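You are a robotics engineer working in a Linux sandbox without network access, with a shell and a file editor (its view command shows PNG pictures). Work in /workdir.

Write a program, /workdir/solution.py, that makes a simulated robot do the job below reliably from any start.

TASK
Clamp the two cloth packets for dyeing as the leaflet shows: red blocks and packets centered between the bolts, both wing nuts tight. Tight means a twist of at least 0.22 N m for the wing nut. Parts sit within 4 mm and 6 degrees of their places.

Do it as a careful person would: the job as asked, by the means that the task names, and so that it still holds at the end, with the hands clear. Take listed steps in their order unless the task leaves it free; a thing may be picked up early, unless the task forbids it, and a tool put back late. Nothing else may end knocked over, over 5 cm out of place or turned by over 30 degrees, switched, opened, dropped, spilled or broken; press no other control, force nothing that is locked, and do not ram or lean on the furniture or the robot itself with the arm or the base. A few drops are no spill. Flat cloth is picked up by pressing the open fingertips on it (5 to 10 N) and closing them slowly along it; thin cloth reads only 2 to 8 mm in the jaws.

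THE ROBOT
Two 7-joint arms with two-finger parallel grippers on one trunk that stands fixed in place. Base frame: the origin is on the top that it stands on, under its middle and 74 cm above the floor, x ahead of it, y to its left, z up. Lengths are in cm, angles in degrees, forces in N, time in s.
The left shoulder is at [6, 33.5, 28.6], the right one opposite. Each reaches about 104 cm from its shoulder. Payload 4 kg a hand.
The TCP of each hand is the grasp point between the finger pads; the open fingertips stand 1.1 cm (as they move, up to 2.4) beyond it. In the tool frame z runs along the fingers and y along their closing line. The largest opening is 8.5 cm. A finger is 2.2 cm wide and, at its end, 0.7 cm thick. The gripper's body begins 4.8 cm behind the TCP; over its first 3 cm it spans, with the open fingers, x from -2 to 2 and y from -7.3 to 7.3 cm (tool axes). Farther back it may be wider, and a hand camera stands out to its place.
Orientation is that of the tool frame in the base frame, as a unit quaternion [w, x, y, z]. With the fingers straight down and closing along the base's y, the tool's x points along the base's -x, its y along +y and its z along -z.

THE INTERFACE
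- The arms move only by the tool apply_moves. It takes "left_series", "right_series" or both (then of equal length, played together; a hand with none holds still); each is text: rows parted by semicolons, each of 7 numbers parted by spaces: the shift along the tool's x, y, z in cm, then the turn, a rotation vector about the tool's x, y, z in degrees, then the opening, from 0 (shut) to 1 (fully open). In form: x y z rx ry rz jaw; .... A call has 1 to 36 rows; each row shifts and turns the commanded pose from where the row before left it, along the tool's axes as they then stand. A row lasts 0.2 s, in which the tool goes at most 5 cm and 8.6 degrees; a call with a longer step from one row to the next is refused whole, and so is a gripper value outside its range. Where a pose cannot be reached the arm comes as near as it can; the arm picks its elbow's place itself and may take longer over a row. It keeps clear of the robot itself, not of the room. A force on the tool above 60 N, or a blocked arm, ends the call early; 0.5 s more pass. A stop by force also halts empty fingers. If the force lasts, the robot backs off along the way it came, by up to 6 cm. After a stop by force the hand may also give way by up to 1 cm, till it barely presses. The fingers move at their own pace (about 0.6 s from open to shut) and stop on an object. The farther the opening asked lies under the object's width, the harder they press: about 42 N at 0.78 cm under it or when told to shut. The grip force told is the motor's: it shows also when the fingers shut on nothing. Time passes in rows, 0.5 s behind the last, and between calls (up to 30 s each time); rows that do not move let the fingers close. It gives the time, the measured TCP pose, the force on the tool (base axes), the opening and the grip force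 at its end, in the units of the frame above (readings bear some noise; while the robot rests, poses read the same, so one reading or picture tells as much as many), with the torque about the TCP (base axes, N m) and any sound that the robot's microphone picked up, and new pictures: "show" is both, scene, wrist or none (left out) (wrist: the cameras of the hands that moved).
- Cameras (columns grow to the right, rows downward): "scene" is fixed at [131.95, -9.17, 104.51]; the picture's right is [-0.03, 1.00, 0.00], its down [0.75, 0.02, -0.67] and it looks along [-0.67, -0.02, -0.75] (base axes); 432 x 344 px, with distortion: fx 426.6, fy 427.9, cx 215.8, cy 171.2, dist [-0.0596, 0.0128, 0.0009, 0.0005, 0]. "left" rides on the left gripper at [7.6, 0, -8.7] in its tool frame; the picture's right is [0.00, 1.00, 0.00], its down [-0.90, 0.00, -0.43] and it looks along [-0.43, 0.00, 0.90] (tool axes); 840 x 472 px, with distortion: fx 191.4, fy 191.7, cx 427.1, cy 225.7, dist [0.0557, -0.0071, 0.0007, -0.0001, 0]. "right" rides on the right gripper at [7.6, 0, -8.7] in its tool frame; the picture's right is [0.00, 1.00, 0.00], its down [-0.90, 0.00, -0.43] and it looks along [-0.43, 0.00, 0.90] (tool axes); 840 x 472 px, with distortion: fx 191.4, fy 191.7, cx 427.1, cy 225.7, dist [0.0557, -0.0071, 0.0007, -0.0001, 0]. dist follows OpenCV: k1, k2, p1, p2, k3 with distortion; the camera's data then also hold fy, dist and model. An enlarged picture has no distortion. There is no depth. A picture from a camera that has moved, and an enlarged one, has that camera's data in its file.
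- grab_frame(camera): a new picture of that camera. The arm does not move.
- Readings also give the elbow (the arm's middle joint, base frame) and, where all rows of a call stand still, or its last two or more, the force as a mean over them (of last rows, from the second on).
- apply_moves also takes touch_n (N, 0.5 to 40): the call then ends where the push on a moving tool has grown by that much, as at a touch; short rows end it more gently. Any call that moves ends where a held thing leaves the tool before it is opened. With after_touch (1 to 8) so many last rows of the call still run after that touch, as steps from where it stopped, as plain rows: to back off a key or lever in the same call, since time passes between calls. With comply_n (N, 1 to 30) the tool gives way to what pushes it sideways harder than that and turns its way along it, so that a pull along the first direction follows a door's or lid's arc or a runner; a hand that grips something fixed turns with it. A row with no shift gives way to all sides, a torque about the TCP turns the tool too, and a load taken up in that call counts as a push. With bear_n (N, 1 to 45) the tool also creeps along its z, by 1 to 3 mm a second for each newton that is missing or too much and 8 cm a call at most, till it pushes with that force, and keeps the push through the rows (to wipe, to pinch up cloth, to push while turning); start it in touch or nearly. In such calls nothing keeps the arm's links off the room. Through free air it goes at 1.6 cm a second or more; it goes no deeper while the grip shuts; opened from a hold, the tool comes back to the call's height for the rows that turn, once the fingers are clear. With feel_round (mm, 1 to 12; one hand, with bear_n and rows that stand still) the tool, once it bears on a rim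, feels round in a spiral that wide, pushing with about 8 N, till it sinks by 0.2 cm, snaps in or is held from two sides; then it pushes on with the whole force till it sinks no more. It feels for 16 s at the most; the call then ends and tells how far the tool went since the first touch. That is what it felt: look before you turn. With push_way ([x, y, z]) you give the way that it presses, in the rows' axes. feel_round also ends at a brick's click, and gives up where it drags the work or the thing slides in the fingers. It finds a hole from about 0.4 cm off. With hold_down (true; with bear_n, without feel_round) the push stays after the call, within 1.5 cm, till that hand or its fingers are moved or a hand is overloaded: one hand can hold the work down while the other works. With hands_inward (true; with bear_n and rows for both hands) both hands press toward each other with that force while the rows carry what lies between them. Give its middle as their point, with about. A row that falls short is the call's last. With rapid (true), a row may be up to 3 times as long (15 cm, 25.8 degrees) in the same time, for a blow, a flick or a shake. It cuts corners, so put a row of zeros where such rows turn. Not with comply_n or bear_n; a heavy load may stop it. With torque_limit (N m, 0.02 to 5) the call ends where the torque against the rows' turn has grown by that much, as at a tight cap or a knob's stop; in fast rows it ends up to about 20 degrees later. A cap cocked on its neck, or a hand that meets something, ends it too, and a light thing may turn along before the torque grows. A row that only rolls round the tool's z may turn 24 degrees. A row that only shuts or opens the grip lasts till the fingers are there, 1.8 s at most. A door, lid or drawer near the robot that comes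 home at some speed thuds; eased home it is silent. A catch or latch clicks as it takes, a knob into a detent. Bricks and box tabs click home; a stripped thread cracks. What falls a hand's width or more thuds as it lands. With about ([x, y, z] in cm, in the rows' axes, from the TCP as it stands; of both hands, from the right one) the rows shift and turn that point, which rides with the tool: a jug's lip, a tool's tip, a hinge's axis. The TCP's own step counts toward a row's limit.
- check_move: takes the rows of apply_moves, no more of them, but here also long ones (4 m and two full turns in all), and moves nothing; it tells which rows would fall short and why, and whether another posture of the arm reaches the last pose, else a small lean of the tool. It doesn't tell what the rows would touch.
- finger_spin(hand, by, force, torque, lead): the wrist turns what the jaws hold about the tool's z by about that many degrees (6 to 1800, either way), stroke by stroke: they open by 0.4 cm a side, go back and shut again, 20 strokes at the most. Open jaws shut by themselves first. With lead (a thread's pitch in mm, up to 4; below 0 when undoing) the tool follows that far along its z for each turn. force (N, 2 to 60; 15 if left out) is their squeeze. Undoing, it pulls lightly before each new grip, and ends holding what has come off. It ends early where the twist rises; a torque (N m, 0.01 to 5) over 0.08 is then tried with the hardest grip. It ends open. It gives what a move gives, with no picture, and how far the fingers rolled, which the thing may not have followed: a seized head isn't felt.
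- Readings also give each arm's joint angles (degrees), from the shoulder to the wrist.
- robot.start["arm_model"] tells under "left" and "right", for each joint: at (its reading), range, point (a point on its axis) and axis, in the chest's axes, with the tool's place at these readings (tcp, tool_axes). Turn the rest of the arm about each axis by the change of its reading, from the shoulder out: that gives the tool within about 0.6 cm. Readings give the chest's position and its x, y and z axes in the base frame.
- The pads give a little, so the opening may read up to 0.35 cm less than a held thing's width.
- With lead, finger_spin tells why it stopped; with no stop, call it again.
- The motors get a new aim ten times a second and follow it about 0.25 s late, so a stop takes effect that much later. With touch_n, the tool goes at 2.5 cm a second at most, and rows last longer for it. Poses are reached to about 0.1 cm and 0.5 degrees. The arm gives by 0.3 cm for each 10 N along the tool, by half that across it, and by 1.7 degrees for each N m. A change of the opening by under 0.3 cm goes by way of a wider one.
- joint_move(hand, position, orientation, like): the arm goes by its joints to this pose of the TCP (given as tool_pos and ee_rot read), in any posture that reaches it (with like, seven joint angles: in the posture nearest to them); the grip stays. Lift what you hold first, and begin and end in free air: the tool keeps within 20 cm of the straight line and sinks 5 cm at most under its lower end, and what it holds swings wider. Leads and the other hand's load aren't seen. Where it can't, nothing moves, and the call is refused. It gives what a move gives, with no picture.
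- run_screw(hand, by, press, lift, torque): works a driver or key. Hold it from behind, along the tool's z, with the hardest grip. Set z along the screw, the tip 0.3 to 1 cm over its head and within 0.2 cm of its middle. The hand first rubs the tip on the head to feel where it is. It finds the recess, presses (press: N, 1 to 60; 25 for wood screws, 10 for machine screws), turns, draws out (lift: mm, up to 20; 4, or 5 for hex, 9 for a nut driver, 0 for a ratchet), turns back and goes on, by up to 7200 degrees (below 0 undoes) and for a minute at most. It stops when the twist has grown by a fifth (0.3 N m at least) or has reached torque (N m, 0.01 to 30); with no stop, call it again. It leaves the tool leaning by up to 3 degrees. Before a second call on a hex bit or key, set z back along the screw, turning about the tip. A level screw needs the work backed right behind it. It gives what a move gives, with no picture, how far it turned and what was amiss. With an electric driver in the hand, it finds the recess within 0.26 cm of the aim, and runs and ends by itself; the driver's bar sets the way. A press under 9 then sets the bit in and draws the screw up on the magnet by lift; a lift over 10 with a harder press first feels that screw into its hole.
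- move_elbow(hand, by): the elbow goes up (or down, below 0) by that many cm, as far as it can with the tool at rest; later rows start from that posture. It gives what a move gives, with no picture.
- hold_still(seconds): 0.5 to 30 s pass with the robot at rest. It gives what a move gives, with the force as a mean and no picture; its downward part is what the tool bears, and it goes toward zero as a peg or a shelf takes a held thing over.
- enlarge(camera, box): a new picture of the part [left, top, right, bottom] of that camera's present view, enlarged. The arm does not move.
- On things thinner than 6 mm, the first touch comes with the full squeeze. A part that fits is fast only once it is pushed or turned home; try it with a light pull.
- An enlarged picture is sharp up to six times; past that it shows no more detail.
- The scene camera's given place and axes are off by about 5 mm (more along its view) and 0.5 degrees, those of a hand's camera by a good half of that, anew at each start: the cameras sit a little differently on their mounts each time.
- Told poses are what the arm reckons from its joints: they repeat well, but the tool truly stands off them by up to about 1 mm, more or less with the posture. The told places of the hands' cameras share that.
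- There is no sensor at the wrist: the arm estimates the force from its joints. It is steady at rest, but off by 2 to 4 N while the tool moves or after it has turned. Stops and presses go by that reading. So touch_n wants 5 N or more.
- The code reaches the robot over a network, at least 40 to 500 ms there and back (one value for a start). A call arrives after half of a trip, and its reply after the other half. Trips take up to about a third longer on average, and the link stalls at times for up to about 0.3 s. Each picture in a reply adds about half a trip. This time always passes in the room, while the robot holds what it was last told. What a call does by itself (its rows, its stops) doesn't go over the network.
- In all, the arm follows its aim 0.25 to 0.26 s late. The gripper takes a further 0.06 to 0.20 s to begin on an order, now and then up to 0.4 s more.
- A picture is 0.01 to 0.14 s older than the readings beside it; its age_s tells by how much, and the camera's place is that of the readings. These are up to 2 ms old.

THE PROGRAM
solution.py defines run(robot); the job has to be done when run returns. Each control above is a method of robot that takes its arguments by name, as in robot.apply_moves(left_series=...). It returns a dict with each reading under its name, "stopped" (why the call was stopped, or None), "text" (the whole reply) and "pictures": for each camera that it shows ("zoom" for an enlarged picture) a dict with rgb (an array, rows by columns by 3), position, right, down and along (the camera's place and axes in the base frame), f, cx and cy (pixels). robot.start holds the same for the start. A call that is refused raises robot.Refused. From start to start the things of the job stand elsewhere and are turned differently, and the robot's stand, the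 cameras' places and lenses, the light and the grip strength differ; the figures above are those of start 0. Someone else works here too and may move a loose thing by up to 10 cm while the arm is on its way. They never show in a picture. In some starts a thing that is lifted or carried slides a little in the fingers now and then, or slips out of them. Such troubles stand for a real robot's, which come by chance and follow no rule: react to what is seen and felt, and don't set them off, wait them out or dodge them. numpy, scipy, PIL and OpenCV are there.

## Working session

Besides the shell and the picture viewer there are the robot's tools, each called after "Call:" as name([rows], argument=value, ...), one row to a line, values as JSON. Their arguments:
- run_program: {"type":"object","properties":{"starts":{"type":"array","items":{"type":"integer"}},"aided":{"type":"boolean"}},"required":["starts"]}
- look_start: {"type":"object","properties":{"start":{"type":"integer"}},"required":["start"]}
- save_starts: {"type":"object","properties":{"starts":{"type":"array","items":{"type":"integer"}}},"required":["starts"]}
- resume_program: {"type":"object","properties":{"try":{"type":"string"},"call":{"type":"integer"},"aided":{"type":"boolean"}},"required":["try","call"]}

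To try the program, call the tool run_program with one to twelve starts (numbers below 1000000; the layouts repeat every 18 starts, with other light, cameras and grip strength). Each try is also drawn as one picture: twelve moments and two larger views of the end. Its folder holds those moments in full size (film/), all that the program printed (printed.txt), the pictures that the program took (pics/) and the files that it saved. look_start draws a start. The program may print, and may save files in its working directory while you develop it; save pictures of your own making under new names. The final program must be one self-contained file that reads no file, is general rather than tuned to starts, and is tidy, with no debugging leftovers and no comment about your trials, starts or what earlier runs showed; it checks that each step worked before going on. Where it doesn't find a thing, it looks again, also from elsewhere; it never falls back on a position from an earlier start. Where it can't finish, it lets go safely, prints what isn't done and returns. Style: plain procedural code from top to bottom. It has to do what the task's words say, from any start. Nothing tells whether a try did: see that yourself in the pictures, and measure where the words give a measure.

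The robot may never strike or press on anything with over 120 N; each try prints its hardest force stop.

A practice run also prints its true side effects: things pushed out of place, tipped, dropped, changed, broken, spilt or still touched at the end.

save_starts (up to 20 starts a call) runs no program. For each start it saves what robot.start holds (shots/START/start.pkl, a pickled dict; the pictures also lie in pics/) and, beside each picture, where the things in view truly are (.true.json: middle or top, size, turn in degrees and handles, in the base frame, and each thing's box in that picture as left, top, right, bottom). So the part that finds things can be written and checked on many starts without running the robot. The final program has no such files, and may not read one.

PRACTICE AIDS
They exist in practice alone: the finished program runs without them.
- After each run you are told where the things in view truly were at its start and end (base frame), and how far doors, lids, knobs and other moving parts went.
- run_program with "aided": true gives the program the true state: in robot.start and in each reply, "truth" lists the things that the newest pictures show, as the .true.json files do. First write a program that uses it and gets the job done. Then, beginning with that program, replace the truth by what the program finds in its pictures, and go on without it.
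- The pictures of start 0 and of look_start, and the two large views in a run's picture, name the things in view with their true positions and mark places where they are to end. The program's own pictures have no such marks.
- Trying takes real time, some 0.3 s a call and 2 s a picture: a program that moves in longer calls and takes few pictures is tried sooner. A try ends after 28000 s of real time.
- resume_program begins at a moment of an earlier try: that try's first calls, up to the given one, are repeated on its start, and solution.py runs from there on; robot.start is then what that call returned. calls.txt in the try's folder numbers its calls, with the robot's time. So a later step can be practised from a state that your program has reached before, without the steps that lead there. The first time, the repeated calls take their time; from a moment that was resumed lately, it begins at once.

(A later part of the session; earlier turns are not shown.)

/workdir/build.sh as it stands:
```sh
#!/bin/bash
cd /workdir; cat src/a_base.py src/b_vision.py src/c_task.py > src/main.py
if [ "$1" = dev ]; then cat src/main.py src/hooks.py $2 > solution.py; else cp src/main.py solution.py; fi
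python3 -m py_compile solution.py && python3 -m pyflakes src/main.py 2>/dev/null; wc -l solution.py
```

Call:
run_program(starts=[0,6,89], aided=true)

```text
start 0: the program ran to its end; ended at 135 s after 77 calls; force stops 0; side effects: none; picture: runs/060_start0/film.png
truly, at the start (base frame, cm): resist block middle [38.5, -23.0, 1.8], turned 45.0 degrees; cloth packet middle [23.7, -13.8, 1.9], turned 48.0 degrees; cloth packet middle [30.5, -20.9, 1.9], turned -136.0 degrees; resist block middle [32.9, -29.4, 1.8], turned 45.0 degrees; clamp bar middle [57.4, -10.9, 1.9], turned 46.0 degrees; steel washer middle [66.1, 4.6, 2.0], turned 45.0 degrees; steel washer middle [60.5, 10.2, 2.0], turned 45.0 degrees; wing nut middle [71.8, 10.2, 2.2], turned 65.0 degrees; wing nut middle [66.1, 14.5, 2.2], turned -179.0 degrees; clamp leaflet middle [24.6, 17.9, 13.3], turned 42.0 degrees; clamp base middle [43.5, -1.1, 6.4], turned 45.0 degrees; project board middle [46.3, -3.9, 1.0], turned 45.0 degrees
truly, at the end (base frame, cm): resist block middle [38.5, -23.0, 1.8], turned 45.0 degrees; cloth packet middle [23.7, -13.8, 1.9], turned 48.0 degrees; cloth packet middle [30.5, -20.9, 1.9], turned -136.0 degrees; resist block middle [32.9, -29.4, 1.8], turned 45.0 degrees; clamp bar middle [57.4, -10.9, 1.9], turned 46.0 degrees; steel washer middle [62.6, 2.3, 1.2], turned 159.0 degrees; steel washer middle [60.5, 10.2, 2.0], turned 45.0 degrees; wing nut middle [71.8, 10.2, 2.2], turned 65.0 degrees; wing nut middle [66.1, 14.5, 2.2], turned -179.0 degrees; yellow t-shirt middle [74.1, 49.0, 3.2], its own corners (two of the hem, then the upper outer ends) [[80.0, 43.8, 0.1], [74.3, 48.3, 0.1], [77.6, 59.5, 0.1], [72.5, 39.7, 0.1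]], the middle of its top edge [69.8, 56.5, 0.5], 20% lying open; yarn cake middle [47.7, 72.5, 3.0], turned 18.0 degrees; clamp leaflet middle [24.8, 17.6, 13.3], turned 42.0 degrees
variant 1
hor [63.57 3.04 23.98|h-132.4 t89.8] [0.74 0.67 0.  ]
DROPPED [65.1, 3.7, 2.2] y132.0 t90
PINCHED 0.2 [65.1, 3.7, 15.8] y132.0 t90
LAID [63.52 3.05 1.10|h-47.8 t0.0] unseen
FOUND [62.53 2.20 1.10|h0.0 t0.0]
edge test failed a move was stopped: stopped in row 3 (left hand): the held thing left the tool; the commanded pose is now the measured one
130 Gave up: enough. Not done: block, white packet, yellow packet, block, bar, washer, washer, nut, nut, tightenin

start 6: the program ran to its end; ended at 132 s after 71 calls; force stops 0; side effects: none; picture: runs/060_start6/film.png
truly, at the start (base frame, cm): resist block middle [42.1, -19.5, 1.8], turned 45.0 degrees; cloth packet middle [27.2, -10.3, 1.9], turned 48.0 degrees; cloth packet middle [33.2, -16.3, 1.9], turned 41.0 degrees; resist block middle [35.7, -24.8, 1.8], turned 163.0 degrees; clamp bar middle [60.7, -3.3, 1.9], turned 7.0 degrees; steel washer middle [69.7, 8.1, 2.0], turned 45.0 degrees; steel washer middle [64.0, 13.8, 2.0], turned 45.0 degrees; wing nut middle [75.3, 13.8, 2.2], turned 65.0 degrees; wing nut middle [69.7, 19.4, 2.2], turned 85.0 degrees; clamp leaflet middle [26.9, 22.6, 13.3], turned 44.0 degrees; clamp base middle [47.0, 2.5, 6.4], turned 45.0 degrees; project board middle [49.9, -0.4, 1.0], turned 45.0 degrees
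truly, at the end (base frame, cm): resist block middle [42.1, -19.5, 1.8], turned 45.0 degrees; cloth packet middle [27.2, -10.3, 1.9], turned 48.0 degrees; cloth packet middle [33.2, -16.3, 1.9], turned 41.0 degrees; resist block middle [35.7, -24.8, 1.8], turned 163.0 degrees; clamp bar middle [60.7, -3.3, 1.9], turned 7.0 degrees; steel washer middle [63.1, 2.6, 1.2], turned 111.0 degrees; steel washer middle [64.0, 13.8, 2.0], turned 45.0 degrees; wing nut middle [75.3, 13.8, 2.2], turned 65.0 degrees; wing nut middle [69.7, 19.4, 2.2], turned 85.0 degrees; clamp leaflet middle [27.0, 22.2, 13.3], turned 44.0 degrees; yellow t-shirt middle [77.6, 52.6, 3.2], its own corners (two of the hem, then the upper outer ends) [[83.5, 47.3, 0.1], [77.8, 51.8, 0.1], [81.1, 63.0, 0.1], [76.1, 43.3, 0.1]], the middle of its top edge [73.3, 60.1, 0.5], 20% lying open; yarn cake middle [51.3, 76.0, 3.0], turned 18.0 degrees
variant 0
hor [63.99 3.41 24.03|h-53.1 t90.0] [0.74 0.68 0.  ]
DROPPED [64.9, 4.6, 2.2] y133.0 t90
PINCHED 0.2 [64.8, 4.9, 16.3] y133.0 t90
LAID [64.00 3.46 1.10|h-47.1 t0.0] [63.1, 2.6, 1.2] y111.0 t180
FOUND [63.14 2.57 1.10|h0.0 t0.0]
edge test failed the fingers did not close well on the washer
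127 Gave up: enough. Not done: block, white packet, yellow packet, block, bar, washer, washer, nut, nut, tightenin

start 89: the program ran to its end; ended at 153 s after 72 calls; force stops 0; side effects: none; picture: runs/060_start89/film.png
truly, at the start (base frame, cm): resist block middle [38.5, -23.0, 1.8], turned 45.0 degrees; cloth packet middle [23.0, -15.6, 1.9], turned 47.0 degrees; cloth packet middle [29.7, -19.8, 1.9], turned 41.0 degrees; resist block middle [32.9, -29.4, 1.8], turned 45.0 degrees; clamp bar middle [53.0, -10.6, 1.9], turned 47.0 degrees; steel washer middle [66.1, 4.6, 2.0], turned 45.0 degrees; steel washer middle [60.5, 10.2, 2.0], turned 45.0 degrees; wing nut middle [71.8, 10.2, 2.2], turned 65.0 degrees; wing nut middle [67.1, 14.5, 2.2], turned 65.0 degrees; clamp leaflet middle [31.2, 23.1, 13.3], turned 46.0 degrees; clamp base middle [43.5, -1.1, 6.4], turned 45.0 degrees; project board middle [46.3, -3.9, 1.0], turned 45.0 degrees
truly, at the end (base frame, cm): resist block middle [38.5, -23.0, 1.8], turned 45.0 degrees; cloth packet middle [23.0, -15.6, 1.9], turned 47.0 degrees; cloth packet middle [29.7, -19.8, 1.9], turned 41.0 degrees; resist block middle [32.9, -29.4, 1.8], turned 45.0 degrees; clamp bar middle [53.0, -10.6, 1.9], turned 47.0 degrees; steel washer middle [63.4, -0.5, 1.2], turned -159.0 degrees; steel washer middle [60.5, 10.2, 2.0], turned 45.0 degrees; wing nut middle [71.8, 10.2, 2.2], turned 65.0 degrees; wing nut middle [67.1, 14.5, 2.2], turned 65.0 degrees; clamp leaflet middle [31.1, 22.9, 13.3], turned 46.0 degrees; yellow t-shirt middle [74.1, 49.0, 3.2], its own corners (two of the hem, then the upper outer ends) [[80.0, 43.8, 0.1], [74.3, 48.3, 0.1], [77.6, 59.5, 0.1], [72.5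, 39.7, 0.1]], the middle of its top edge [69.8, 56.5, 0.5], 20% lying open; yarn cake middle [47.7, 72.5, 3.0], turned 18.0 degrees
variant 1
hor [62.99 1.53 24.04|h122.0 t90.0] [0.76 0.65 0.  ]
DROPPED [64.9, 1.1, 2.2] y132.0 t90
PINCHED 0.18 [64.8, 1.3, 16.2] y130.0 t89
LAID [64.49 0.53 1.10|h-48.2 t0.0] [63.5, -0.4, 1.2] y-160.0 t180
FOUND [63.47 -0.34 1.10|h0.0 t0.0]
edge test failed the fingers did not close well on the washer
147 Gave up: enough. Not done: block, white packet, yellow packet, block, bar, washer, washer, nut, nut, tightenin
```

```bash
cd /workdir; ./build.sh; awk 'length>120' solution.py; cp solution.py dev/solution_061.py; diff dev/solution_056.py solution.py
```

```text
1514 solution.py
51c51,52
< ARM_REACH, WRIST_TO_TCP, FULL_OPENING = 73.0, 31.0, 8.5
---
> ARM_FOLDED, ARM_REACH = 25.0, 73.0      # from the shoulder to the wrist
> WRIST_TO_TCP, FULL_OPENING = 31.0, 8.5
173a175,179
> def wrist_offset(hand, pose):
>     """The way from the hand's shoulder to its wrist at this tool pose."""
>     return pose[:3, 3] - WRIST_TO_TCP * pose[:3, 2] - state['shoulder'][hand]
> 
> 
179,181c185,199
<     wrist = pose[:3, 3] - WRIST_TO_TCP * pose[:3, 2] - state['shoulder'][hand]
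<     reach = ARM_REACH - 0.3 * max(0.0, 8 - wrist[2])
<     return np.sqrt(max(0.0, reach ** 2 - wrist[2] ** 2)) - np.linalg.norm(wrist[:2])
---
>     x, y, z = wrist_offset(hand, pose)
>     reach = ARM_REACH - 0.3 * max(0.0, 8 - z)
>     return np.sqrt(max(0.0, reach ** 2 - z ** 2)) - np.hypot(x, y)
> 
> 
> def misfit(hand, pose):
>     """How far this tool pose must move away from the shoulder to come within reach; below 0, toward it."""
>     x, y, z = wrist_offset(hand, pose)
>     return max(0.0, np.sqrt(max(0.0, ARM_FOLDED ** 2 - z ** 2)) - np.hypot(x, y)) + min(0.0, spare_reach(hand, pose))
> 
> 
> def moved_out(hand, pose, distance):
>     """The tool pose, moved over the table by this much away from the shoulder."""
>     way = wrist_offset(hand, pose)[:2]
>     return shift(*distance * way / np.linalg.norm(way)) @ pose
184,187c202,203
< def within_reach(hand, pose, least=0.0):
<     """The tool pose, drawn toward the shoulder till the arm has this much reach to spare."""
<     wrist = pose[:2, 3] - WRIST_TO_TCP * pose[:2, 2] - state['shoulder'][hand][:2]
<     return shift(*wrist / np.linalg.norm(wrist) * min(0.0, spare_reach(hand, pose) - least)) @ pose
---
> def within_reach(hand, pose):
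>     return moved_out(hand, pose, misfit(hand, pose))
205a222,223
>         if stopped and 'left the tool' in stopped:
>             state['held'] = None
225c243
<         poses.append(within_reach(hand, pose, least))
---
>         poses.append(moved_out(hand, pose, min(0.0, spare_reach(hand, pose) - least)))
936c954
<             short = max(0, -spare_reach(hand, pose), -spare_reach(hand, shift(z=3.5) @ pose))
---
>             short = max(abs(misfit(hand, pose)), abs(misfit(hand, shift(z=3.5) @ pose)))
1025c1043
<             tight = max(max(0, 0.3 - clearance(pose, ajar), -spare_reach(hand, pose)) for pose in poses)
---
>             tight = max(max(0.3 - clearance(pose, ajar), abs(misfit(hand, pose))) for pose in poses)
1061a1080,1086
> def tip_over(hand):
>     """Lets go of a washer that stands on its edge between the fingers, and pushes it over."""
>     release(hand, 1.4)
>     low = at_height(state['aim'][hand], MAT_TOP + 1.1 + tip_depth(1.4))
>     move(hand, low, low @ shift(y=2.6), stride=0.5)
> 
> 
1068c1093,1096
<     release(hand, KIT[kind][2] + 2)
---
>     if kind == 'washer' and opening(hand) < 1:
>         tip_over(hand)
>     else:
>         release(hand, KIT[kind][2] + 2)
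1107c1135,1138
<     """Frees the working hand after a mishap and lifts it clear. Returns where it laid a part."""
---
>     """Frees the working hand after a mishap and lifts it clear. Returns where it laid a part.
> 
>     Fingers that read shut may still pinch a washer by its faces or a nut by a wing.
>     """
1110c1141
<         if state['held'] and opening(hand) > 0.5:
---
>         if state['held'] and (opening(hand) > 0.5 or state['held'][0] in ('washer', 'nut', 'fallen nut')):
```

Call:
run_program(starts=[744,745,746,747,748,749,750,751,752,753,754,755])

```text
start 744: the program ran to its end; ended at 913 s after 513 calls; force stops 0; side effects: none; picture: runs/061_start744/film.png
truly, at the start (base frame, cm): resist block middle [42.1, -19.5, 1.8], turned 45.0 degrees; cloth packet middle [27.2, -10.3, 1.9], turned 48.0 degrees; cloth packet middle [33.2, -16.3, 1.9], turned 41.0 degrees; resist block middle [35.7, -24.8, 1.8], turned 163.0 degrees; clamp bar middle [60.7, -3.3, 1.9], turned 7.0 degrees; steel washer middle [69.7, 8.1, 2.0], turned 45.0 degrees; steel washer middle [64.0, 13.8, 2.0], turned 45.0 degrees; wing nut middle [75.3, 13.8, 2.2], turned 65.0 degrees; wing nut middle [69.7, 19.4, 2.2], turned 85.0 degrees; yarn cake middle [51.3, 76.0, 3.0], turned 18.0 degrees; clamp base middle [47.0, 2.5, 6.4], turned 45.0 degrees; project board middle [49.9, -0.4, 1.0], turned 45.0 degrees; ribbon reel middle [58.0, 84.8, 1.1], turned -113.0 degrees
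truly, at the end (base frame, cm): resist block middle [47.2, 2.6, 8.4], turned 74.0 degrees; cloth packet middle [47.1, 2.5, 5.4], turned 44.0 degrees; cloth packet middle [47.3, 2.5, 7.0], turned 44.0 degrees; resist block middle [47.2, 2.6, 3.9], turned -177.0 degrees; clamp bar middle [47.3, 2.5, 9.9], turned 44.0 degrees; steel washer middle [41.5, -3.0, 10.8], turned 135.0 degrees; steel washer middle [53.0, 8.1, 10.8], turned -39.0 degrees; wing nut middle [41.4, -3.0, 11.9], turned 49.0 degrees; wing nut middle [52.9, 8.1, 11.9], turned 54.0 degrees; clamp leaflet middle [26.9, 22.6, 13.3], turned 44.0 degrees; yellow t-shirt middle [77.6, 52.6, 3.2], its own corners (two of the hem, then the upper outer ends) [[83.5, 47.3, 0.1], [77.8, 51.8, 0.1], [81.1, 63.0, 0.1], [76.1, 43.3, 0.1]], the middle of its top edge [73.3, 60.1, 0.5], 20% lying open; yarn cake middle [51.3, 76.0, 3.0], turned 18.0 degrees
Done: the packets are clamped and both wing nuts are tight.

start 745: the program ran to its end; ended at 949 s after 476 calls; force stops 0; side effects: none; picture: runs/061_start745/film.png
truly, at the start (base frame, cm): resist block middle [63.5, -24.0, 1.8], turned 90.0 degrees; cloth packet middle [46.5, -28.0, 1.9], turned 93.0 degrees; cloth packet middle [55.0, -28.0, 1.9], turned 86.0 degrees; resist block middle [64.9, -31.3, 1.8], turned -72.0 degrees; clamp bar middle [60.6, -4.2, 1.9], turned -88.0 degrees; steel washer middle [63.5, 15.0, 2.0], turned 90.0 degrees; steel washer middle [55.5, 15.0, 2.0], turned 90.0 degrees; wing nut middle [62.7, 22.2, 2.2], turned 78.0 degrees; wing nut middle [56.7, 21.5, 2.2], turned 38.0 degrees; clamp leaflet middle [22.9, 1.5, 13.3], turned 85.0 degrees; clamp base middle [51.5, -5.0, 6.4], turned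 90.0 degrees; project board middle [55.5, -5.0, 1.0], turned 90.0 degrees; yellow t-shirt middle [37.7, 52.1, 3.2], its own corners (two of the hem, then the upper outer ends) [[45.6, 52.6, 0.1], [38.4, 51.7, 0.1], [32.7, 61.9, 0.1], [43.2, 44.4, 0.1]], the middle of its top edge [29.3, 54.3, 0.5], 20% lying open
truly, at the end (base frame, cm): resist block middle [51.7, -4.7, 8.4], turned 163.0 degrees; cloth packet middle [51.7, -4.8, 5.4], turned 88.0 degrees; cloth packet middle [51.6, -4.9, 7.0], turned 88.0 degrees; clamp bar middle [51.7, -4.8, 9.9], turned -92.0 degrees; steel washer middle [51.4, -12.8, 10.8], turned 142.0 degrees; steel washer middle [51.9, 3.2, 10.8], turned 26.0 degrees; wing nut middle [51.3, -12.9, 11.9], turned 78.0 degrees; wing nut middle [51.8, 3.1, 11.9], turned 53.0 degrees; yellow t-shirt middle [37.7, 52.1, 3.2], its own corners (two of the hem, then the upper outer ends) [[45.6, 52.6, 0.1], [38.4, 51.7, 0.1], [32.7, 61.9, 0.1], [43.2, 44.4, 0.1]], the middle of its top edge [29.3, 54.3, 0.5], 20% lying open
Trying again: a move was stopped: stopped in row 2 (right hand): the held thing left the tool; the commanded pose is now the measured one
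Done: the packets are clamped and both wing nuts are tight.

start 746: the program ran to its end; ended at 235 s after 123 calls; force stops 0; side effects: none; picture: runs/061_start746/film.png
truly, at the start (base frame, cm): resist block middle [64.5, -22.2, 1.8], turned -144.0 degrees; cloth packet middle [46.5, -28.0, 1.9], turned 93.0 degrees; cloth packet middle [55.0, -28.0, 1.9], turned 86.0 degrees; resist block middle [64.0, -32.5, 1.8], turned 90.0 degrees; clamp bar middle [72.6, 3.7, 1.7], turned -91.0 degrees; steel washer middle [63.5, 15.0, 2.0], turned 90.0 degrees; steel washer middle [55.5, 15.0, 2.0], turned 90.0 degrees; wing nut middle [63.4, 21.1, 2.2], turned 61.0 degrees; wing nut middle [55.5, 23.0, 2.2], turned 130.0 degrees; clamp base middle [51.5, -5.0, 6.4], turned 90.0 degrees; clamp leaflet middle [23.3, -2.9, 13.3], turned 83.0 degrees; project board middle [55.5, -5.0, 1.0], turned 90.0 degrees
truly, at the end (base frame, cm): resist block middle [51.4, -5.0, 3.9], turned -70.0 degrees; cloth packet middle [51.4, -5.0, 5.4], turned 90.0 degrees; cloth packet middle [51.5, -5.0, 7.0], turned 90.0 degrees; resist block middle [51.5, -4.9, 8.4], turned -180.0 degrees; clamp bar middle [72.8, 3.8, 2.0], turned -90.0 degrees; steel washer middle [63.5, 15.0, 2.0], turned 90.0 degrees; steel washer middle [55.5, 15.0, 2.0], turned 90.0 degrees; wing nut middle [63.4, 21.1, 2.2], turned 61.0 degrees; wing nut middle [55.5, 23.0, 2.2], turned 130.0 degrees; yellow t-shirt middle [37.7, 52.1, 3.2], its own corners (two of the hem, then the upper outer ends) [[45.6, 52.6, 0.1], [38.4, 51.7, 0.1], [32.7, 61.9, 0.1], [43.2, 44.4, 0.1]], the middle of its top edge [29.3, 54.3, 0.5], 20% lying open
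Trying again: the fingers did not close well on the bar
Gave up: no bar is to be found. Not done: bar, washer, washer, nut, nut, tightening the nuts.

start 747: the program ran to its end; ended at 922 s after 490 calls; force stops 0; side effects: none; picture: runs/061_start747/film.png
truly, at the start (base frame, cm): resist block middle [41.1, -20.6, 1.8], turned 45.0 degrees; cloth packet middle [27.2, -10.3, 1.9], turned 48.0 degrees; cloth packet middle [33.2, -16.3, 1.9], turned 41.0 degrees; resist block middle [36.4, -25.8, 1.8], turned 45.0 degrees; clamp bar middle [77.9, 8.6, 1.9], turned -133.0 degrees; steel washer middle [69.7, 8.1, 2.0], turned 45.0 degrees; steel washer middle [64.0, 13.8, 2.0], turned 45.0 degrees; wing nut middle [75.3, 13.8, 2.2], turned 65.0 degrees; wing nut middle [68.9, 17.7, 2.2], turned -154.0 degrees; clamp leaflet middle [24.1, 14.6, 13.3], turned 47.0 degrees; clamp base middle [47.0, 2.5, 6.4], turned 45.0 degrees; project board middle [49.9, -0.4, 1.0], turned 45.0 degrees
truly, at the end (base frame, cm): resist block middle [47.1, 2.6, 3.9], turned 83.0 degrees; cloth packet middle [47.1, 2.6, 5.4], turned 44.0 degrees; cloth packet middle [47.0, 2.5, 7.0], turned 44.0 degrees; resist block middle [47.1, 2.5, 8.4], turned 84.0 degrees; clamp bar middle [47.1, 2.5, 9.9], turned -136.0 degrees; steel washer middle [41.4, -2.9, 10.8], turned 134.0 degrees; steel washer middle [52.8, 8.1, 10.8], turned -41.0 degrees; wing nut middle [41.3, -3.0, 11.9], turned 47.0 degrees; wing nut middle [52.8, 8.2, 11.9], turned -108.0 degrees; yellow t-shirt middle [77.6, 52.6, 3.2], its own corners (two of the hem, then the upper outer ends) [[83.5, 47.3, 0.1], [77.8, 51.8, 0.1], [81.1, 63.0, 0.1], [76.1, 43.3, 0.1]], the middle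 of its top edge [73.3, 60.1, 0.5], 20% lying open; yarn cake middle [51.3, 76.0, 3.0], turned 18.0 degrees
Done: the packets are clamped and both wing nuts are tight.

start 748: the program ran to its end; ended at 908 s after 487 calls; force stops 0; side effects: none; picture: runs/061_start748/film.png
truly, at the start (base frame, cm): resist block middle [63.5, -24.0, 1.8], turned 90.0 degrees; cloth packet middle [45.4, -27.3, 1.9], turned -75.0 degrees; cloth packet middle [55.0, -28.0, 1.9], turned 86.0 degrees; resist block middle [64.0, -32.5, 1.8], turned 90.0 degrees; clamp bar middle [71.2, -6.5, 1.9], turned -94.0 degrees; steel washer middle [63.5, 15.0, 2.0], turned 90.0 degrees; steel washer middle [55.5, 15.0, 2.0], turned 90.0 degrees; wing nut middle [63.5, 23.0, 2.2], turned 110.0 degrees; wing nut middle [55.5, 23.0, 2.2], turned 130.0 degrees; clamp leaflet middle [25.3, 1.8, 13.3], turned 94.0 degrees; clamp base middle [51.5, -5.0, 6.4], turned 90.0 degrees; project board middle [55.5, -5.0, 1.0], turned 90.0 degrees
truly, at the end (base frame, cm): cloth packet middle [51.4, -4.9, 5.4], turned 88.0 degrees; cloth packet middle [51.5, -4.9, 7.0], turned 88.0 degrees; resist block middle [51.4, -4.9, 8.4], turned 178.0 degrees; clamp bar middle [51.4, -4.9, 9.9], turned -92.0 degrees; steel washer middle [51.2, -12.9, 10.8], turned 142.0 degrees; steel washer middle [51.6, 3.1, 10.8], turned 26.0 degrees; wing nut middle [51.2, -12.9, 11.9], turned -101.0 degrees; wing nut middle [51.6, 3.1, 11.9], turned -130.0 degrees; yellow t-shirt middle [37.7, 52.1, 3.2], its own corners (two of the hem, then the upper outer ends) [[45.6, 52.6, 0.1], [38.4, 51.7, 0.1], [32.7, 61.9, 0.1], [43.2, 44.4, 0.1]], the middle of its top edge [29.3, 54.3, 0.5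], 20% lying open
Trying again: the block is no longer where it was
Done: the packets are clamped and both wing nuts are tight.

start 749: the program ran to its end; ended at 931 s after 490 calls; force stops 0; side effects: none; picture: runs/061_start749/film.png
truly, at the start (base frame, cm): resist block middle [58.5, -19.0, 1.8], turned 90.0 degrees; cloth packet middle [41.5, -23.0, 1.9], turned 93.0 degrees; cloth packet middle [50.0, -23.0, 1.9], turned 86.0 degrees; resist block middle [57.7, -28.9, 1.8], turned -40.0 degrees; clamp bar middle [62.2, 1.3, 1.9], turned -63.0 degrees; steel washer middle [58.5, 20.0, 2.0], turned 90.0 degrees; steel washer middle [50.5, 20.0, 2.0], turned 90.0 degrees; wing nut middle [58.5, 28.0, 2.2], turned 110.0 degrees; wing nut middle [50.5, 28.0, 2.2], turned 130.0 degrees; clamp base middle [46.5, 0.0, 6.4], turned 90.0 degrees; clamp leaflet middle [17.4, -5.1, 13.3], turned 94.0 degrees; project board middle [50.5, 0.0, 1.0], turned 90.0 degrees
truly, at the end (base frame, cm): cloth packet middle [46.5, 0.1, 5.4], turned 89.0 degrees; cloth packet middle [46.5, 0.1, 7.0], turned 88.0 degrees; resist block middle [46.6, 0.2, 8.4], turned 43.0 degrees; clamp bar middle [46.5, 0.1, 9.9], turned -92.0 degrees; steel washer middle [46.3, -7.9, 10.8], turned 143.0 degrees; steel washer middle [46.7, 8.1, 10.8], turned 34.0 degrees; wing nut middle [46.7, 8.1, 11.9], turned -122.0 degrees; wing nut middle [46.2, -7.9, 11.9], turned -105.0 degrees; yellow t-shirt middle [32.7, 57.1, 3.2], its own corners (two of the hem, then the upper outer ends) [[40.6, 57.5, 0.1], [33.4, 56.7, 0.1], [27.8, 66.9, 0.1], [38.2, 49.4, 0.1]], the middle of its top edge [24.3, 59.3, 0.5], 20% lying open
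Trying again: the block is no longer where it was
Done: the packets are clamped and both wing nuts are tight.

start 750: the program ran to its end; ended at 900 s after 477 calls; force stops 0; side effects: none; picture: runs/061_start750/film.png
truly, at the start (base frame, cm): resist block middle [42.1, -19.5, 1.8], turned 45.0 degrees; cloth packet middle [27.2, -10.3, 1.9], turned 48.0 degrees; cloth packet middle [33.2, -16.3, 1.9], turned 41.0 degrees; resist block middle [36.4, -25.8, 1.8], turned 45.0 degrees; clamp bar middle [57.8, -10.2, 1.9], turned -122.0 degrees; steel washer middle [69.7, 8.1, 2.0], turned 45.0 degrees; steel washer middle [64.0, 13.8, 2.0], turned 45.0 degrees; wing nut middle [75.3, 13.8, 2.2], turned 65.0 degrees; wing nut middle [69.7, 19.4, 2.2], turned 85.0 degrees; clamp leaflet middle [27.3, 22.2, 13.3], turned 46.0 degrees; clamp base middle [47.0, 2.5, 6.4], turned 45.0 degrees; project board middle [49.9, -0.4, 1.0], turned 45.0 degrees
truly, at the end (base frame, cm): resist block middle [47.0, 2.6, 3.9], turned 74.0 degrees; cloth packet middle [47.1, 2.6, 5.4], turned 44.0 degrees; cloth packet middle [47.1, 2.6, 7.0], turned 44.0 degrees; resist block middle [47.1, 2.6, 8.4], turned 73.0 degrees; clamp bar middle [47.1, 2.6, 9.9], turned -136.0 degrees; steel washer middle [41.4, -2.9, 10.8], turned 132.0 degrees; steel washer middle [52.9, 8.2, 10.8], turned -40.0 degrees; wing nut middle [41.3, -3.0, 11.9], turned 43.0 degrees; wing nut middle [52.8, 8.2, 11.9], turned 69.0 degrees; clamp leaflet middle [27.3, 22.2, 13.3], turned 46.0 degrees; yellow t-shirt middle [77.6, 52.6, 3.2], its own corners (two of the hem, then the upper outer ends) [[83.5, 47.3, 0.1], [77.8, 51.8, 0.1], [81.1, 63.0, 0.1], [76.1, 43.3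, 0.1]], the middle of its top edge [73.3, 60.1, 0.5], 20% lying open; yarn cake middle [51.3, 76.0, 3.0], turned 18.0 degrees
Done: the packets are clamped and both wing nuts are tight.

start 751: the program ran to its end; ended at 1062 s after 544 calls; force stops 0; side effects: none; picture: runs/061_start751/film.png
truly, at the start (base frame, cm): resist block middle [42.1, -19.5, 1.8], turned 45.0 degrees; cloth packet middle [27.2, -10.3, 1.9], turned 48.0 degrees; cloth packet middle [33.2, -16.3, 1.9], turned 41.0 degrees; resist block middle [35.8, -27.2, 1.8], turned -11.0 degrees; clamp bar middle [55.3, -12.5, 1.9], turned 22.0 degrees; steel washer middle [69.7, 8.1, 2.0], turned 45.0 degrees; steel washer middle [64.0, 13.8, 2.0], turned 45.0 degrees; wing nut middle [76.0, 14.5, 2.2], turned -100.0 degrees; wing nut middle [69.7, 19.4, 2.2], turned 85.0 degrees; clamp leaflet middle [27.7, 19.1, 13.3], turned 46.0 degrees; clamp base middle [47.0, 2.5, 6.4], turned 45.0 degrees; project board middle [49.9, -0.4, 1.0], turned 45.0 degrees
truly, at the end (base frame, cm): resist block middle [47.2, 2.7, 3.9], turned 73.0 degrees; cloth packet middle [47.1, 2.6, 5.4], turned 44.0 degrees; cloth packet middle [47.3, 2.7, 7.0], turned 44.0 degrees; resist block middle [47.3, 2.7, 8.4], turned 26.0 degrees; clamp bar middle [47.3, 2.6, 9.9], turned 44.0 degrees; steel washer middle [41.4, -2.9, 10.8], turned 133.0 degrees; steel washer middle [53.0, 8.2, 10.8], turned -39.0 degrees; wing nut middle [41.3, -2.9, 11.9], turned -131.0 degrees; wing nut middle [52.9, 8.1, 11.9], turned 58.0 degrees; yellow t-shirt middle [77.6, 52.6, 3.2], its own corners (two of the hem, then the upper outer ends) [[83.5, 47.3, 0.1], [77.8, 51.8, 0.1], [81.1, 63.0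, 0.1], [76.1, 43.3, 0.1]], the middle of its top edge [73.3, 60.1, 0.5], 20% lying open; clamp leaflet middle [27.7, 19.1, 13.3], turned 46.0 degrees
Trying again: a move was stopped: stopped in row 8 (right hand): the held thing left the tool; the commanded pose is now the measured one
Trying again: a move was stopped: stopped in row 9 (right hand): the held thing left the tool; the commanded pose is now the measured one
Done: the packets are clamped and both wing nuts are tight.

start 752: the program ran to its end; ended at 1023 s after 549 calls; force stops 0; side effects: none; picture: runs/061_start752/film.png
truly, at the start (base frame, cm): resist block middle [43.7, -18.4, 1.8], turned -87.0 degrees; cloth packet middle [27.2, -10.3, 1.9], turned 48.0 degrees; cloth packet middle [33.2, -16.3, 1.9], turned 41.0 degrees; resist block middle [36.4, -25.8, 1.8], turned 45.0 degrees; clamp bar middle [52.8, -5.5, 1.9], turned -138.0 degrees; steel washer middle [69.7, 8.1, 2.0], turned 45.0 degrees; steel washer middle [64.0, 13.8, 2.0], turned 45.0 degrees; wing nut middle [75.3, 13.8, 2.2], turned 65.0 degrees; wing nut middle [71.4, 18.9, 2.2], turned 180.0 degrees; clamp leaflet middle [27.3, 21.5, 13.3], turned 42.0 degrees; clamp base middle [47.0, 2.5, 6.4], turned 45.0 degrees; project board middle [49.9, -0.4, 1.0], turned 45.0 degrees
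truly, at the end (base frame, cm): resist block middle [47.2, 2.8, 8.4], turned -61.0 degrees; cloth packet middle [47.1, 2.7, 5.4], turned 44.0 degrees; cloth packet middle [47.1, 2.7, 7.0], turned 44.0 degrees; resist block middle [47.0, 2.6, 3.9], turned 73.0 degrees; clamp bar middle [47.2, 2.6, 9.9], turned -136.0 degrees; steel washer middle [41.4, -2.9, 10.8], turned 133.0 degrees; steel washer middle [52.9, 8.2, 10.8], turned -39.0 degrees; wing nut middle [41.3, -2.9, 11.9], turned 48.0 degrees; wing nut middle [52.8, 8.2, 11.9], turned -120.0 degrees; clamp leaflet middle [27.3, 21.5, 13.3], turned 42.0 degrees; yellow t-shirt middle [77.6, 52.6, 3.2], its own corners (two of the hem, then the upper outer ends) [[83.5, 47.3, 0.1], [77.8, 51.8, 0.1], [81.1, 63.0, 0.1], [76.1, 43.3, 0.1]], the middle of its top edge [73.3, 60.1, 0.5], 20% lying open
Trying again: a move was stopped: stopped in row 9 (right hand): the held thing left the tool; the commanded pose is now the measured one
Trying again: the fingers did not close well on the nut
Done: the packets are clamped and both wing nuts are tight.

start 753: the program ran to its end; ended at 956 s after 462 calls; force stops 0; side effects: none; picture: runs/061_start753/film.png
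truly, at the start (base frame, cm): resist block middle [42.1, -19.5, 1.8], turned 45.0 degrees; cloth packet middle [27.2, -10.3, 1.9], turned 48.0 degrees; cloth packet middle [34.6, -16.0, 1.9], turned -137.0 degrees; resist block middle [36.4, -25.8, 1.8], turned 45.0 degrees; clamp bar middle [62.6, -7.7, 1.9], turned 28.0 degrees; steel washer middle [69.7, 8.1, 2.0], turned 45.0 degrees; steel washer middle [64.0, 13.8, 2.0], turned 45.0 degrees; wing nut middle [75.3, 13.8, 2.2], turned 65.0 degrees; wing nut middle [69.7, 19.4, 2.2], turned 85.0 degrees; clamp leaflet middle [27.6, 23.1, 13.3], turned 56.0 degrees; clamp base middle [47.0, 2.5, 6.4], turned 45.0 degrees; project board middle [49.9, -0.4, 1.0], turned 45.0 degrees
truly, at the end (base frame, cm): resist block middle [47.1, 2.8, 3.9], turned 74.0 degrees; cloth packet middle [47.0, 2.6, 5.4], turned 44.0 degrees; cloth packet middle [47.1, 2.7, 7.0], turned -136.0 degrees; resist block middle [47.1, 2.7, 8.4], turned 73.0 degrees; clamp bar middle [47.2, 2.7, 9.9], turned 44.0 degrees; steel washer middle [41.3, -2.9, 10.8], turned 133.0 degrees; steel washer middle [52.9, 8.2, 10.8], turned -40.0 degrees; wing nut middle [41.2, -2.9, 11.9], turned 26.0 degrees; wing nut middle [52.8, 8.2, 11.9], turned 110.0 degrees; clamp leaflet middle [27.6, 23.1, 13.3], turned 56.0 degrees; yellow t-shirt middle [77.6, 52.6, 3.2], its own corners (two of the hem, then the upper outer ends) [[83.5, 47.3, 0.1], [77.8, 51.8, 0.1], [81.1, 63.0, 0.1], [76.1, 43.3, 0.1]], the middle of its top edge [73.3, 60.1, 0.5], 20% lying open
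Done: the packets are clamped and both wing nuts are tight.

start 754: the program ran to its end; ended at 922 s after 488 calls; force stops 0; side effects: none; picture: runs/061_start754/film.png
truly, at the start (base frame, cm): resist block middle [76.0, -21.6, 1.8], turned 135.0 degrees; cloth packet middle [66.8, -36.4, 1.9], turned 138.0 degrees; cloth packet middle [72.8, -30.4, 1.9], turned 131.0 degrees; resist block middle [82.4, -27.2, 1.8], turned 135.0 degrees; clamp bar middle [61.9, -4.7, 1.9], turned -56.0 degrees; steel washer middle [48.4, 6.0, 2.0], turned 135.0 degrees; steel washer middle [42.8, 0.4, 2.0], turned 135.0 degrees; wing nut middle [42.8, 11.7, 2.2], turned 155.0 degrees; wing nut middle [37.1, 6.0, 2.2], turned 175.0 degrees; clamp leaflet middle [41.3, -43.0, 13.3], turned 132.0 degrees; clamp base middle [54.1, -16.6, 6.4], turned 135.0 degrees; project board middle [56.9, -13.8, 1.0], turned 135.0 degrees
truly, at the end (base frame, cm): cloth packet middle [54.1, -16.6, 5.4], turned 133.0 degrees; cloth packet middle [54.1, -16.8, 7.0], turned 133.0 degrees; resist block middle [54.2, -16.6, 8.4], turned 73.0 degrees; clamp bar middle [54.1, -16.7, 9.9], turned -47.0 degrees; steel washer middle [59.5, -22.5, 10.8], turned -161.0 degrees; steel washer middle [48.6, -10.8, 10.8], turned 43.0 degrees; wing nut middle [48.6, -10.9, 11.9], turned 115.0 degrees; wing nut middle [59.5, -22.6, 11.9], turned -75.0 degrees; clamp leaflet middle [41.3, -43.0, 13.3], turned 132.0 degrees; clamp base middle [54.0, -16.7, 6.4], turned 133.0 degrees
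Done: the packets are clamped and both wing nuts are tight.

start 755: the program ran to its end; ended at 708 s after 358 calls; force stops 0; side effects: none; picture: runs/061_start755/film.png
truly, at the start (base frame, cm): resist block middle [38.5, -23.0, 1.8], turned 45.0 degrees; cloth packet middle [23.0, -15.6, 1.9], turned 47.0 degrees; cloth packet middle [29.7, -19.8, 1.9], turned 41.0 degrees; resist block middle [32.9, -29.4, 1.8], turned 45.0 degrees; clamp bar middle [53.0, -10.6, 1.9], turned 47.0 degrees; steel washer middle [66.1, 4.6, 2.0], turned 45.0 degrees; steel washer middle [60.5, 10.2, 2.0], turned 45.0 degrees; wing nut middle [71.8, 10.2, 2.2], turned 65.0 degrees; wing nut middle [67.1, 14.5, 2.2], turned 65.0 degrees; clamp leaflet middle [31.2, 23.1, 13.3], turned 46.0 degrees; clamp base middle [43.5, -1.1, 6.4], turned 45.0 degrees; project board middle [46.3, -3.9, 1.0], turned 45.0 degrees
truly, at the end (base frame, cm): resist block middle [43.9, -1.2, 8.4], turned 74.0 degrees; cloth packet middle [43.9, -1.4, 5.4], turned 45.0 degrees; cloth packet middle [43.8, -1.3, 7.0], turned 44.0 degrees; resist block middle [44.0, -1.1, 4.0], turned 75.0 degrees; clamp bar middle [43.8, -1.3, 9.9], turned 44.0 degrees; steel washer middle [38.1, -6.9, 10.8], turned 135.0 degrees; steel washer middle [49.5, 4.3, 10.8], turned 30.0 degrees; wing nut middle [49.5, 4.2, 12.0], turned -74.0 degrees; clamp leaflet middle [31.2, 23.1, 13.3], turned 46.0 degrees; yellow t-shirt middle [74.1, 49.0, 3.2], its own corners (two of the hem, then the upper outer ends) [[80.0, 43.8, 0.1], [74.3, 48.3, 0.1], [77.6, 59.5, 0.1], [72.5, 39.7, 0.1]], the middle of its top edge [69.8, 56.5, 0.5], 20% lying open; yarn cake middle [47.7, 72.5, 3.0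], turned 18.0 degrees
Trying again: the yellow packet is no longer where it was
Trying again: the yellow packet has shifted in the fingers
Trying again: the fingers met something beside the white packet
Trying again: the fingers met something beside the white packet
Trying again: the fingers met something behind the white packet
Trying again: the fingers met something beside the white packet
Trying again: the fingers met something beside the white packet
Gave up: no nut is to be found. Not done: nut, tightening the nuts.
```

```bash
cd /workdir; cat pm.py; python3 pm.py 061_start746 | tr '\n' ' ' | cut -c1-1500; echo; python3 pm.py 061_start755 | tr '\n' ' ' | cut -c1-3500; tail -32 runs/061_start746/calls.txt | tr '\n' ';'
```

```text
import glob,sys
def table(run):
    d=glob.glob('/workdir/runs/'+run+'*')[0]
    calls=[l.split() for l in open(d+'/calls.txt')]
    pc=[c for c in calls if c[-1] in('enlarge','grab_frame')]
    F=[f for f in sorted(glob.glob(d+'/pics/*.png')) if '/000_' not in f]
    return {int(c[0]):f for c,f in zip(pc,F)},{int(c[0]):c[1] for c in pc}
if __name__=='__main__':
    T,t=table(sys.argv[1])
    if len(sys.argv)==2: print(' '.join('%d:%s(%s)'%(n,f.split('/')[-1][4:-4],t[n]) for n,f in T.items()))
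    else:
        from mont import mont
        mont([T[int(n)] for n in sys.argv[5:]],int(sys.argv[3]),out='/workdir/view/'+sys.argv[2]+'.png',scale=float(sys.argv[4]))
3:scene(11.8) 5:zoom(17.3) 7:zoom(20.4) 9:zoom(23.4) 12:zoom(31.4) 14:zoom(34.6) 16:zoom(37.6) 18:right(40.8) 19:right(41.0) 21:zoom(43.6) 23:zoom(45.9) 29:zoom(56.9) 30:zoom(57.1) 35:zoom(68.2) 36:right(68.5) 39:zoom(75.7) 41:zoom(78.1) 47:zoom(88.7) 48:zoom(89.0) 54:zoom(100.9) 55:right(101.3) 57:zoom(106.1) 59:zoom(108.5) 65:zoom(121.5) 66:zoom(121.8) 71:zoom(133.4) 72:right(133.9) 73:scene(134.2) 75:zoom(136.9) 77:zoom(139.2) 83:zoom(150.7) 84:zoom(150.9) 90:zoom(162.8) 91:right(163.1) 92:scene(164.8) 95:zoom(174.0) 97:zoom(176.5) 99:zoom(181.3) 105:zoom(192.5) 106:left(193.1) 107:scene(195.1) 109:left(198.7) 111:left(202.4) 114:right(209.3) 116:right(213.8) 118:right(220.2) 121:zoom(228.5) 

3:scene(12.4) 5:zoom(18.3) 7:zoom(21.7) 10:zoom(27.2) 13:zoom(36.5) 15:zoom(40.0) 17:zoom(43.5) 19:right(47.1) 20:right(47.6) 22:zoom(51.4) 24:zoom(54.2) 30:zoom(66.4) 31:zoom(66.9) 36:zoom(79.2) 37:right(79.7) 39:zoom(85.9) 41:zoom(88.8) 47:zoom(100.5) 48:zoom(101.0) 53:zoom(113.0) 54:right(113.6) 56:zoom(119.0) 58:zoom(121.8) 61:zoom(125.1) 63:zoom(127.1) 65:zoom(130.0) 71:zoom(141.8) 73:right(143.8) 74:scene(144.2) 82:zoom(160.2) 84:zoom(164.2) 86:zoom(168.2) 87:right(168.8) 89:zoom(174.7) 91:zoom(178.9) 93:zoom(182.8) 95:zoom(185.6) 99:zoom(191.0) 101:zoom(193.7) 105:zoom(198.9) 107:right(201.4) 113:zoom(211.8) 115:zoom(214.6) 120:zoom(221.1) 122:zoom(224.0) 126:zoom(229.5) 128:right(232.1) 134:zoom(248.9) 136:zoom(251.6) 142:zoom(262.7) 143:zoom(263.2) 148:zoom(275.2) 150:zoom(279.2) 152:zoom(282.0) 158:zoom(293.8) 159:zoom(294.2) 164:zoom(306.7) 165:right(307.4) 167:zoom(310.8) 169:zoom(313.6) 175:zoom(324.8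) 176:zoom(325.3) 183:zoom(339.4) 184:right(340.0) 185:scene(342.3) 187:zoom(345.9) 189:zoom(348.4) 191:zoom(353.0) 197:zoom(363.8) 198:zoom(364.2) 210:zoom(387.4) 211:right(388.0) 213:zoom(393.1) 215:zoom(397.5) 221:zoom(408.5) 222:zoom(409.0) 227:zoom(421.6) 228:right(422.1) 230:zoom(425.5) 231:scene(426.0) 233:zoom(430.2) 235:zoom(434.3) 242:zoom(448.1) 243:zoom(448.6) 249:zoom(460.1) 250:right(460.6) 251:scene(461.7) 254:zoom(469.7) 256:zoom(473.5) 263:zoom(485.9) 264:zoom(486.5) 271:zoom(502.2) 273:zoom(504.2) 275:zoom(506.3) 277:zoom(508.3) 278:left(508.8) 280:zoom(512.2) 282:zoom(516.0) 288:zoom(527.4) 289:zoom(528.1) 297:zoom(544.6) 299:zoom(546.0) 301:zoom(550.1) 327:zoom(643.6) 329:zoom(646.9) 331:left(649.9) 332:scene(651.2) 334:left(655.2) 336:left(658.4) 339:right(666.0) 341:right(670.0) 343:right(675.6) 346:zoom(684.1) 348:zoom(686.2) 350:zoom(688.1) 353:zoom(695.8) 356:zoom(703.8) 
92 164.8 s grab_frame;93 169.9 s apply_moves;94 173.9 s apply_moves;95 174.0 s enlarge;96 176.4 s apply_moves;97 176.5 s enlarge;98 181.2 s apply_moves;99 181.3 s enlarge;100 183.8 s apply_moves;101 185.9 s apply_moves;102 187.8 s apply_moves;103 189.2 s apply_moves;104 192.4 s apply_moves;105 192.5 s enlarge;106 193.1 s grab_frame;107 195.1 s grab_frame;108 198.6 s apply_moves;109 198.7 s grab_frame;110 202.3 s apply_moves;111 202.4 s grab_frame;112 207.2 s apply_moves;113 209.2 s apply_moves;114 209.3 s grab_frame;115 213.7 s apply_moves;116 213.8 s grab_frame;117 220.1 s apply_moves;118 220.2 s grab_frame;119 224.6 s apply_moves;120 228.4 s apply_moves;121 228.5 s enlarge;122 230.4 s apply_moves;123 234.9 s apply_moves;
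```

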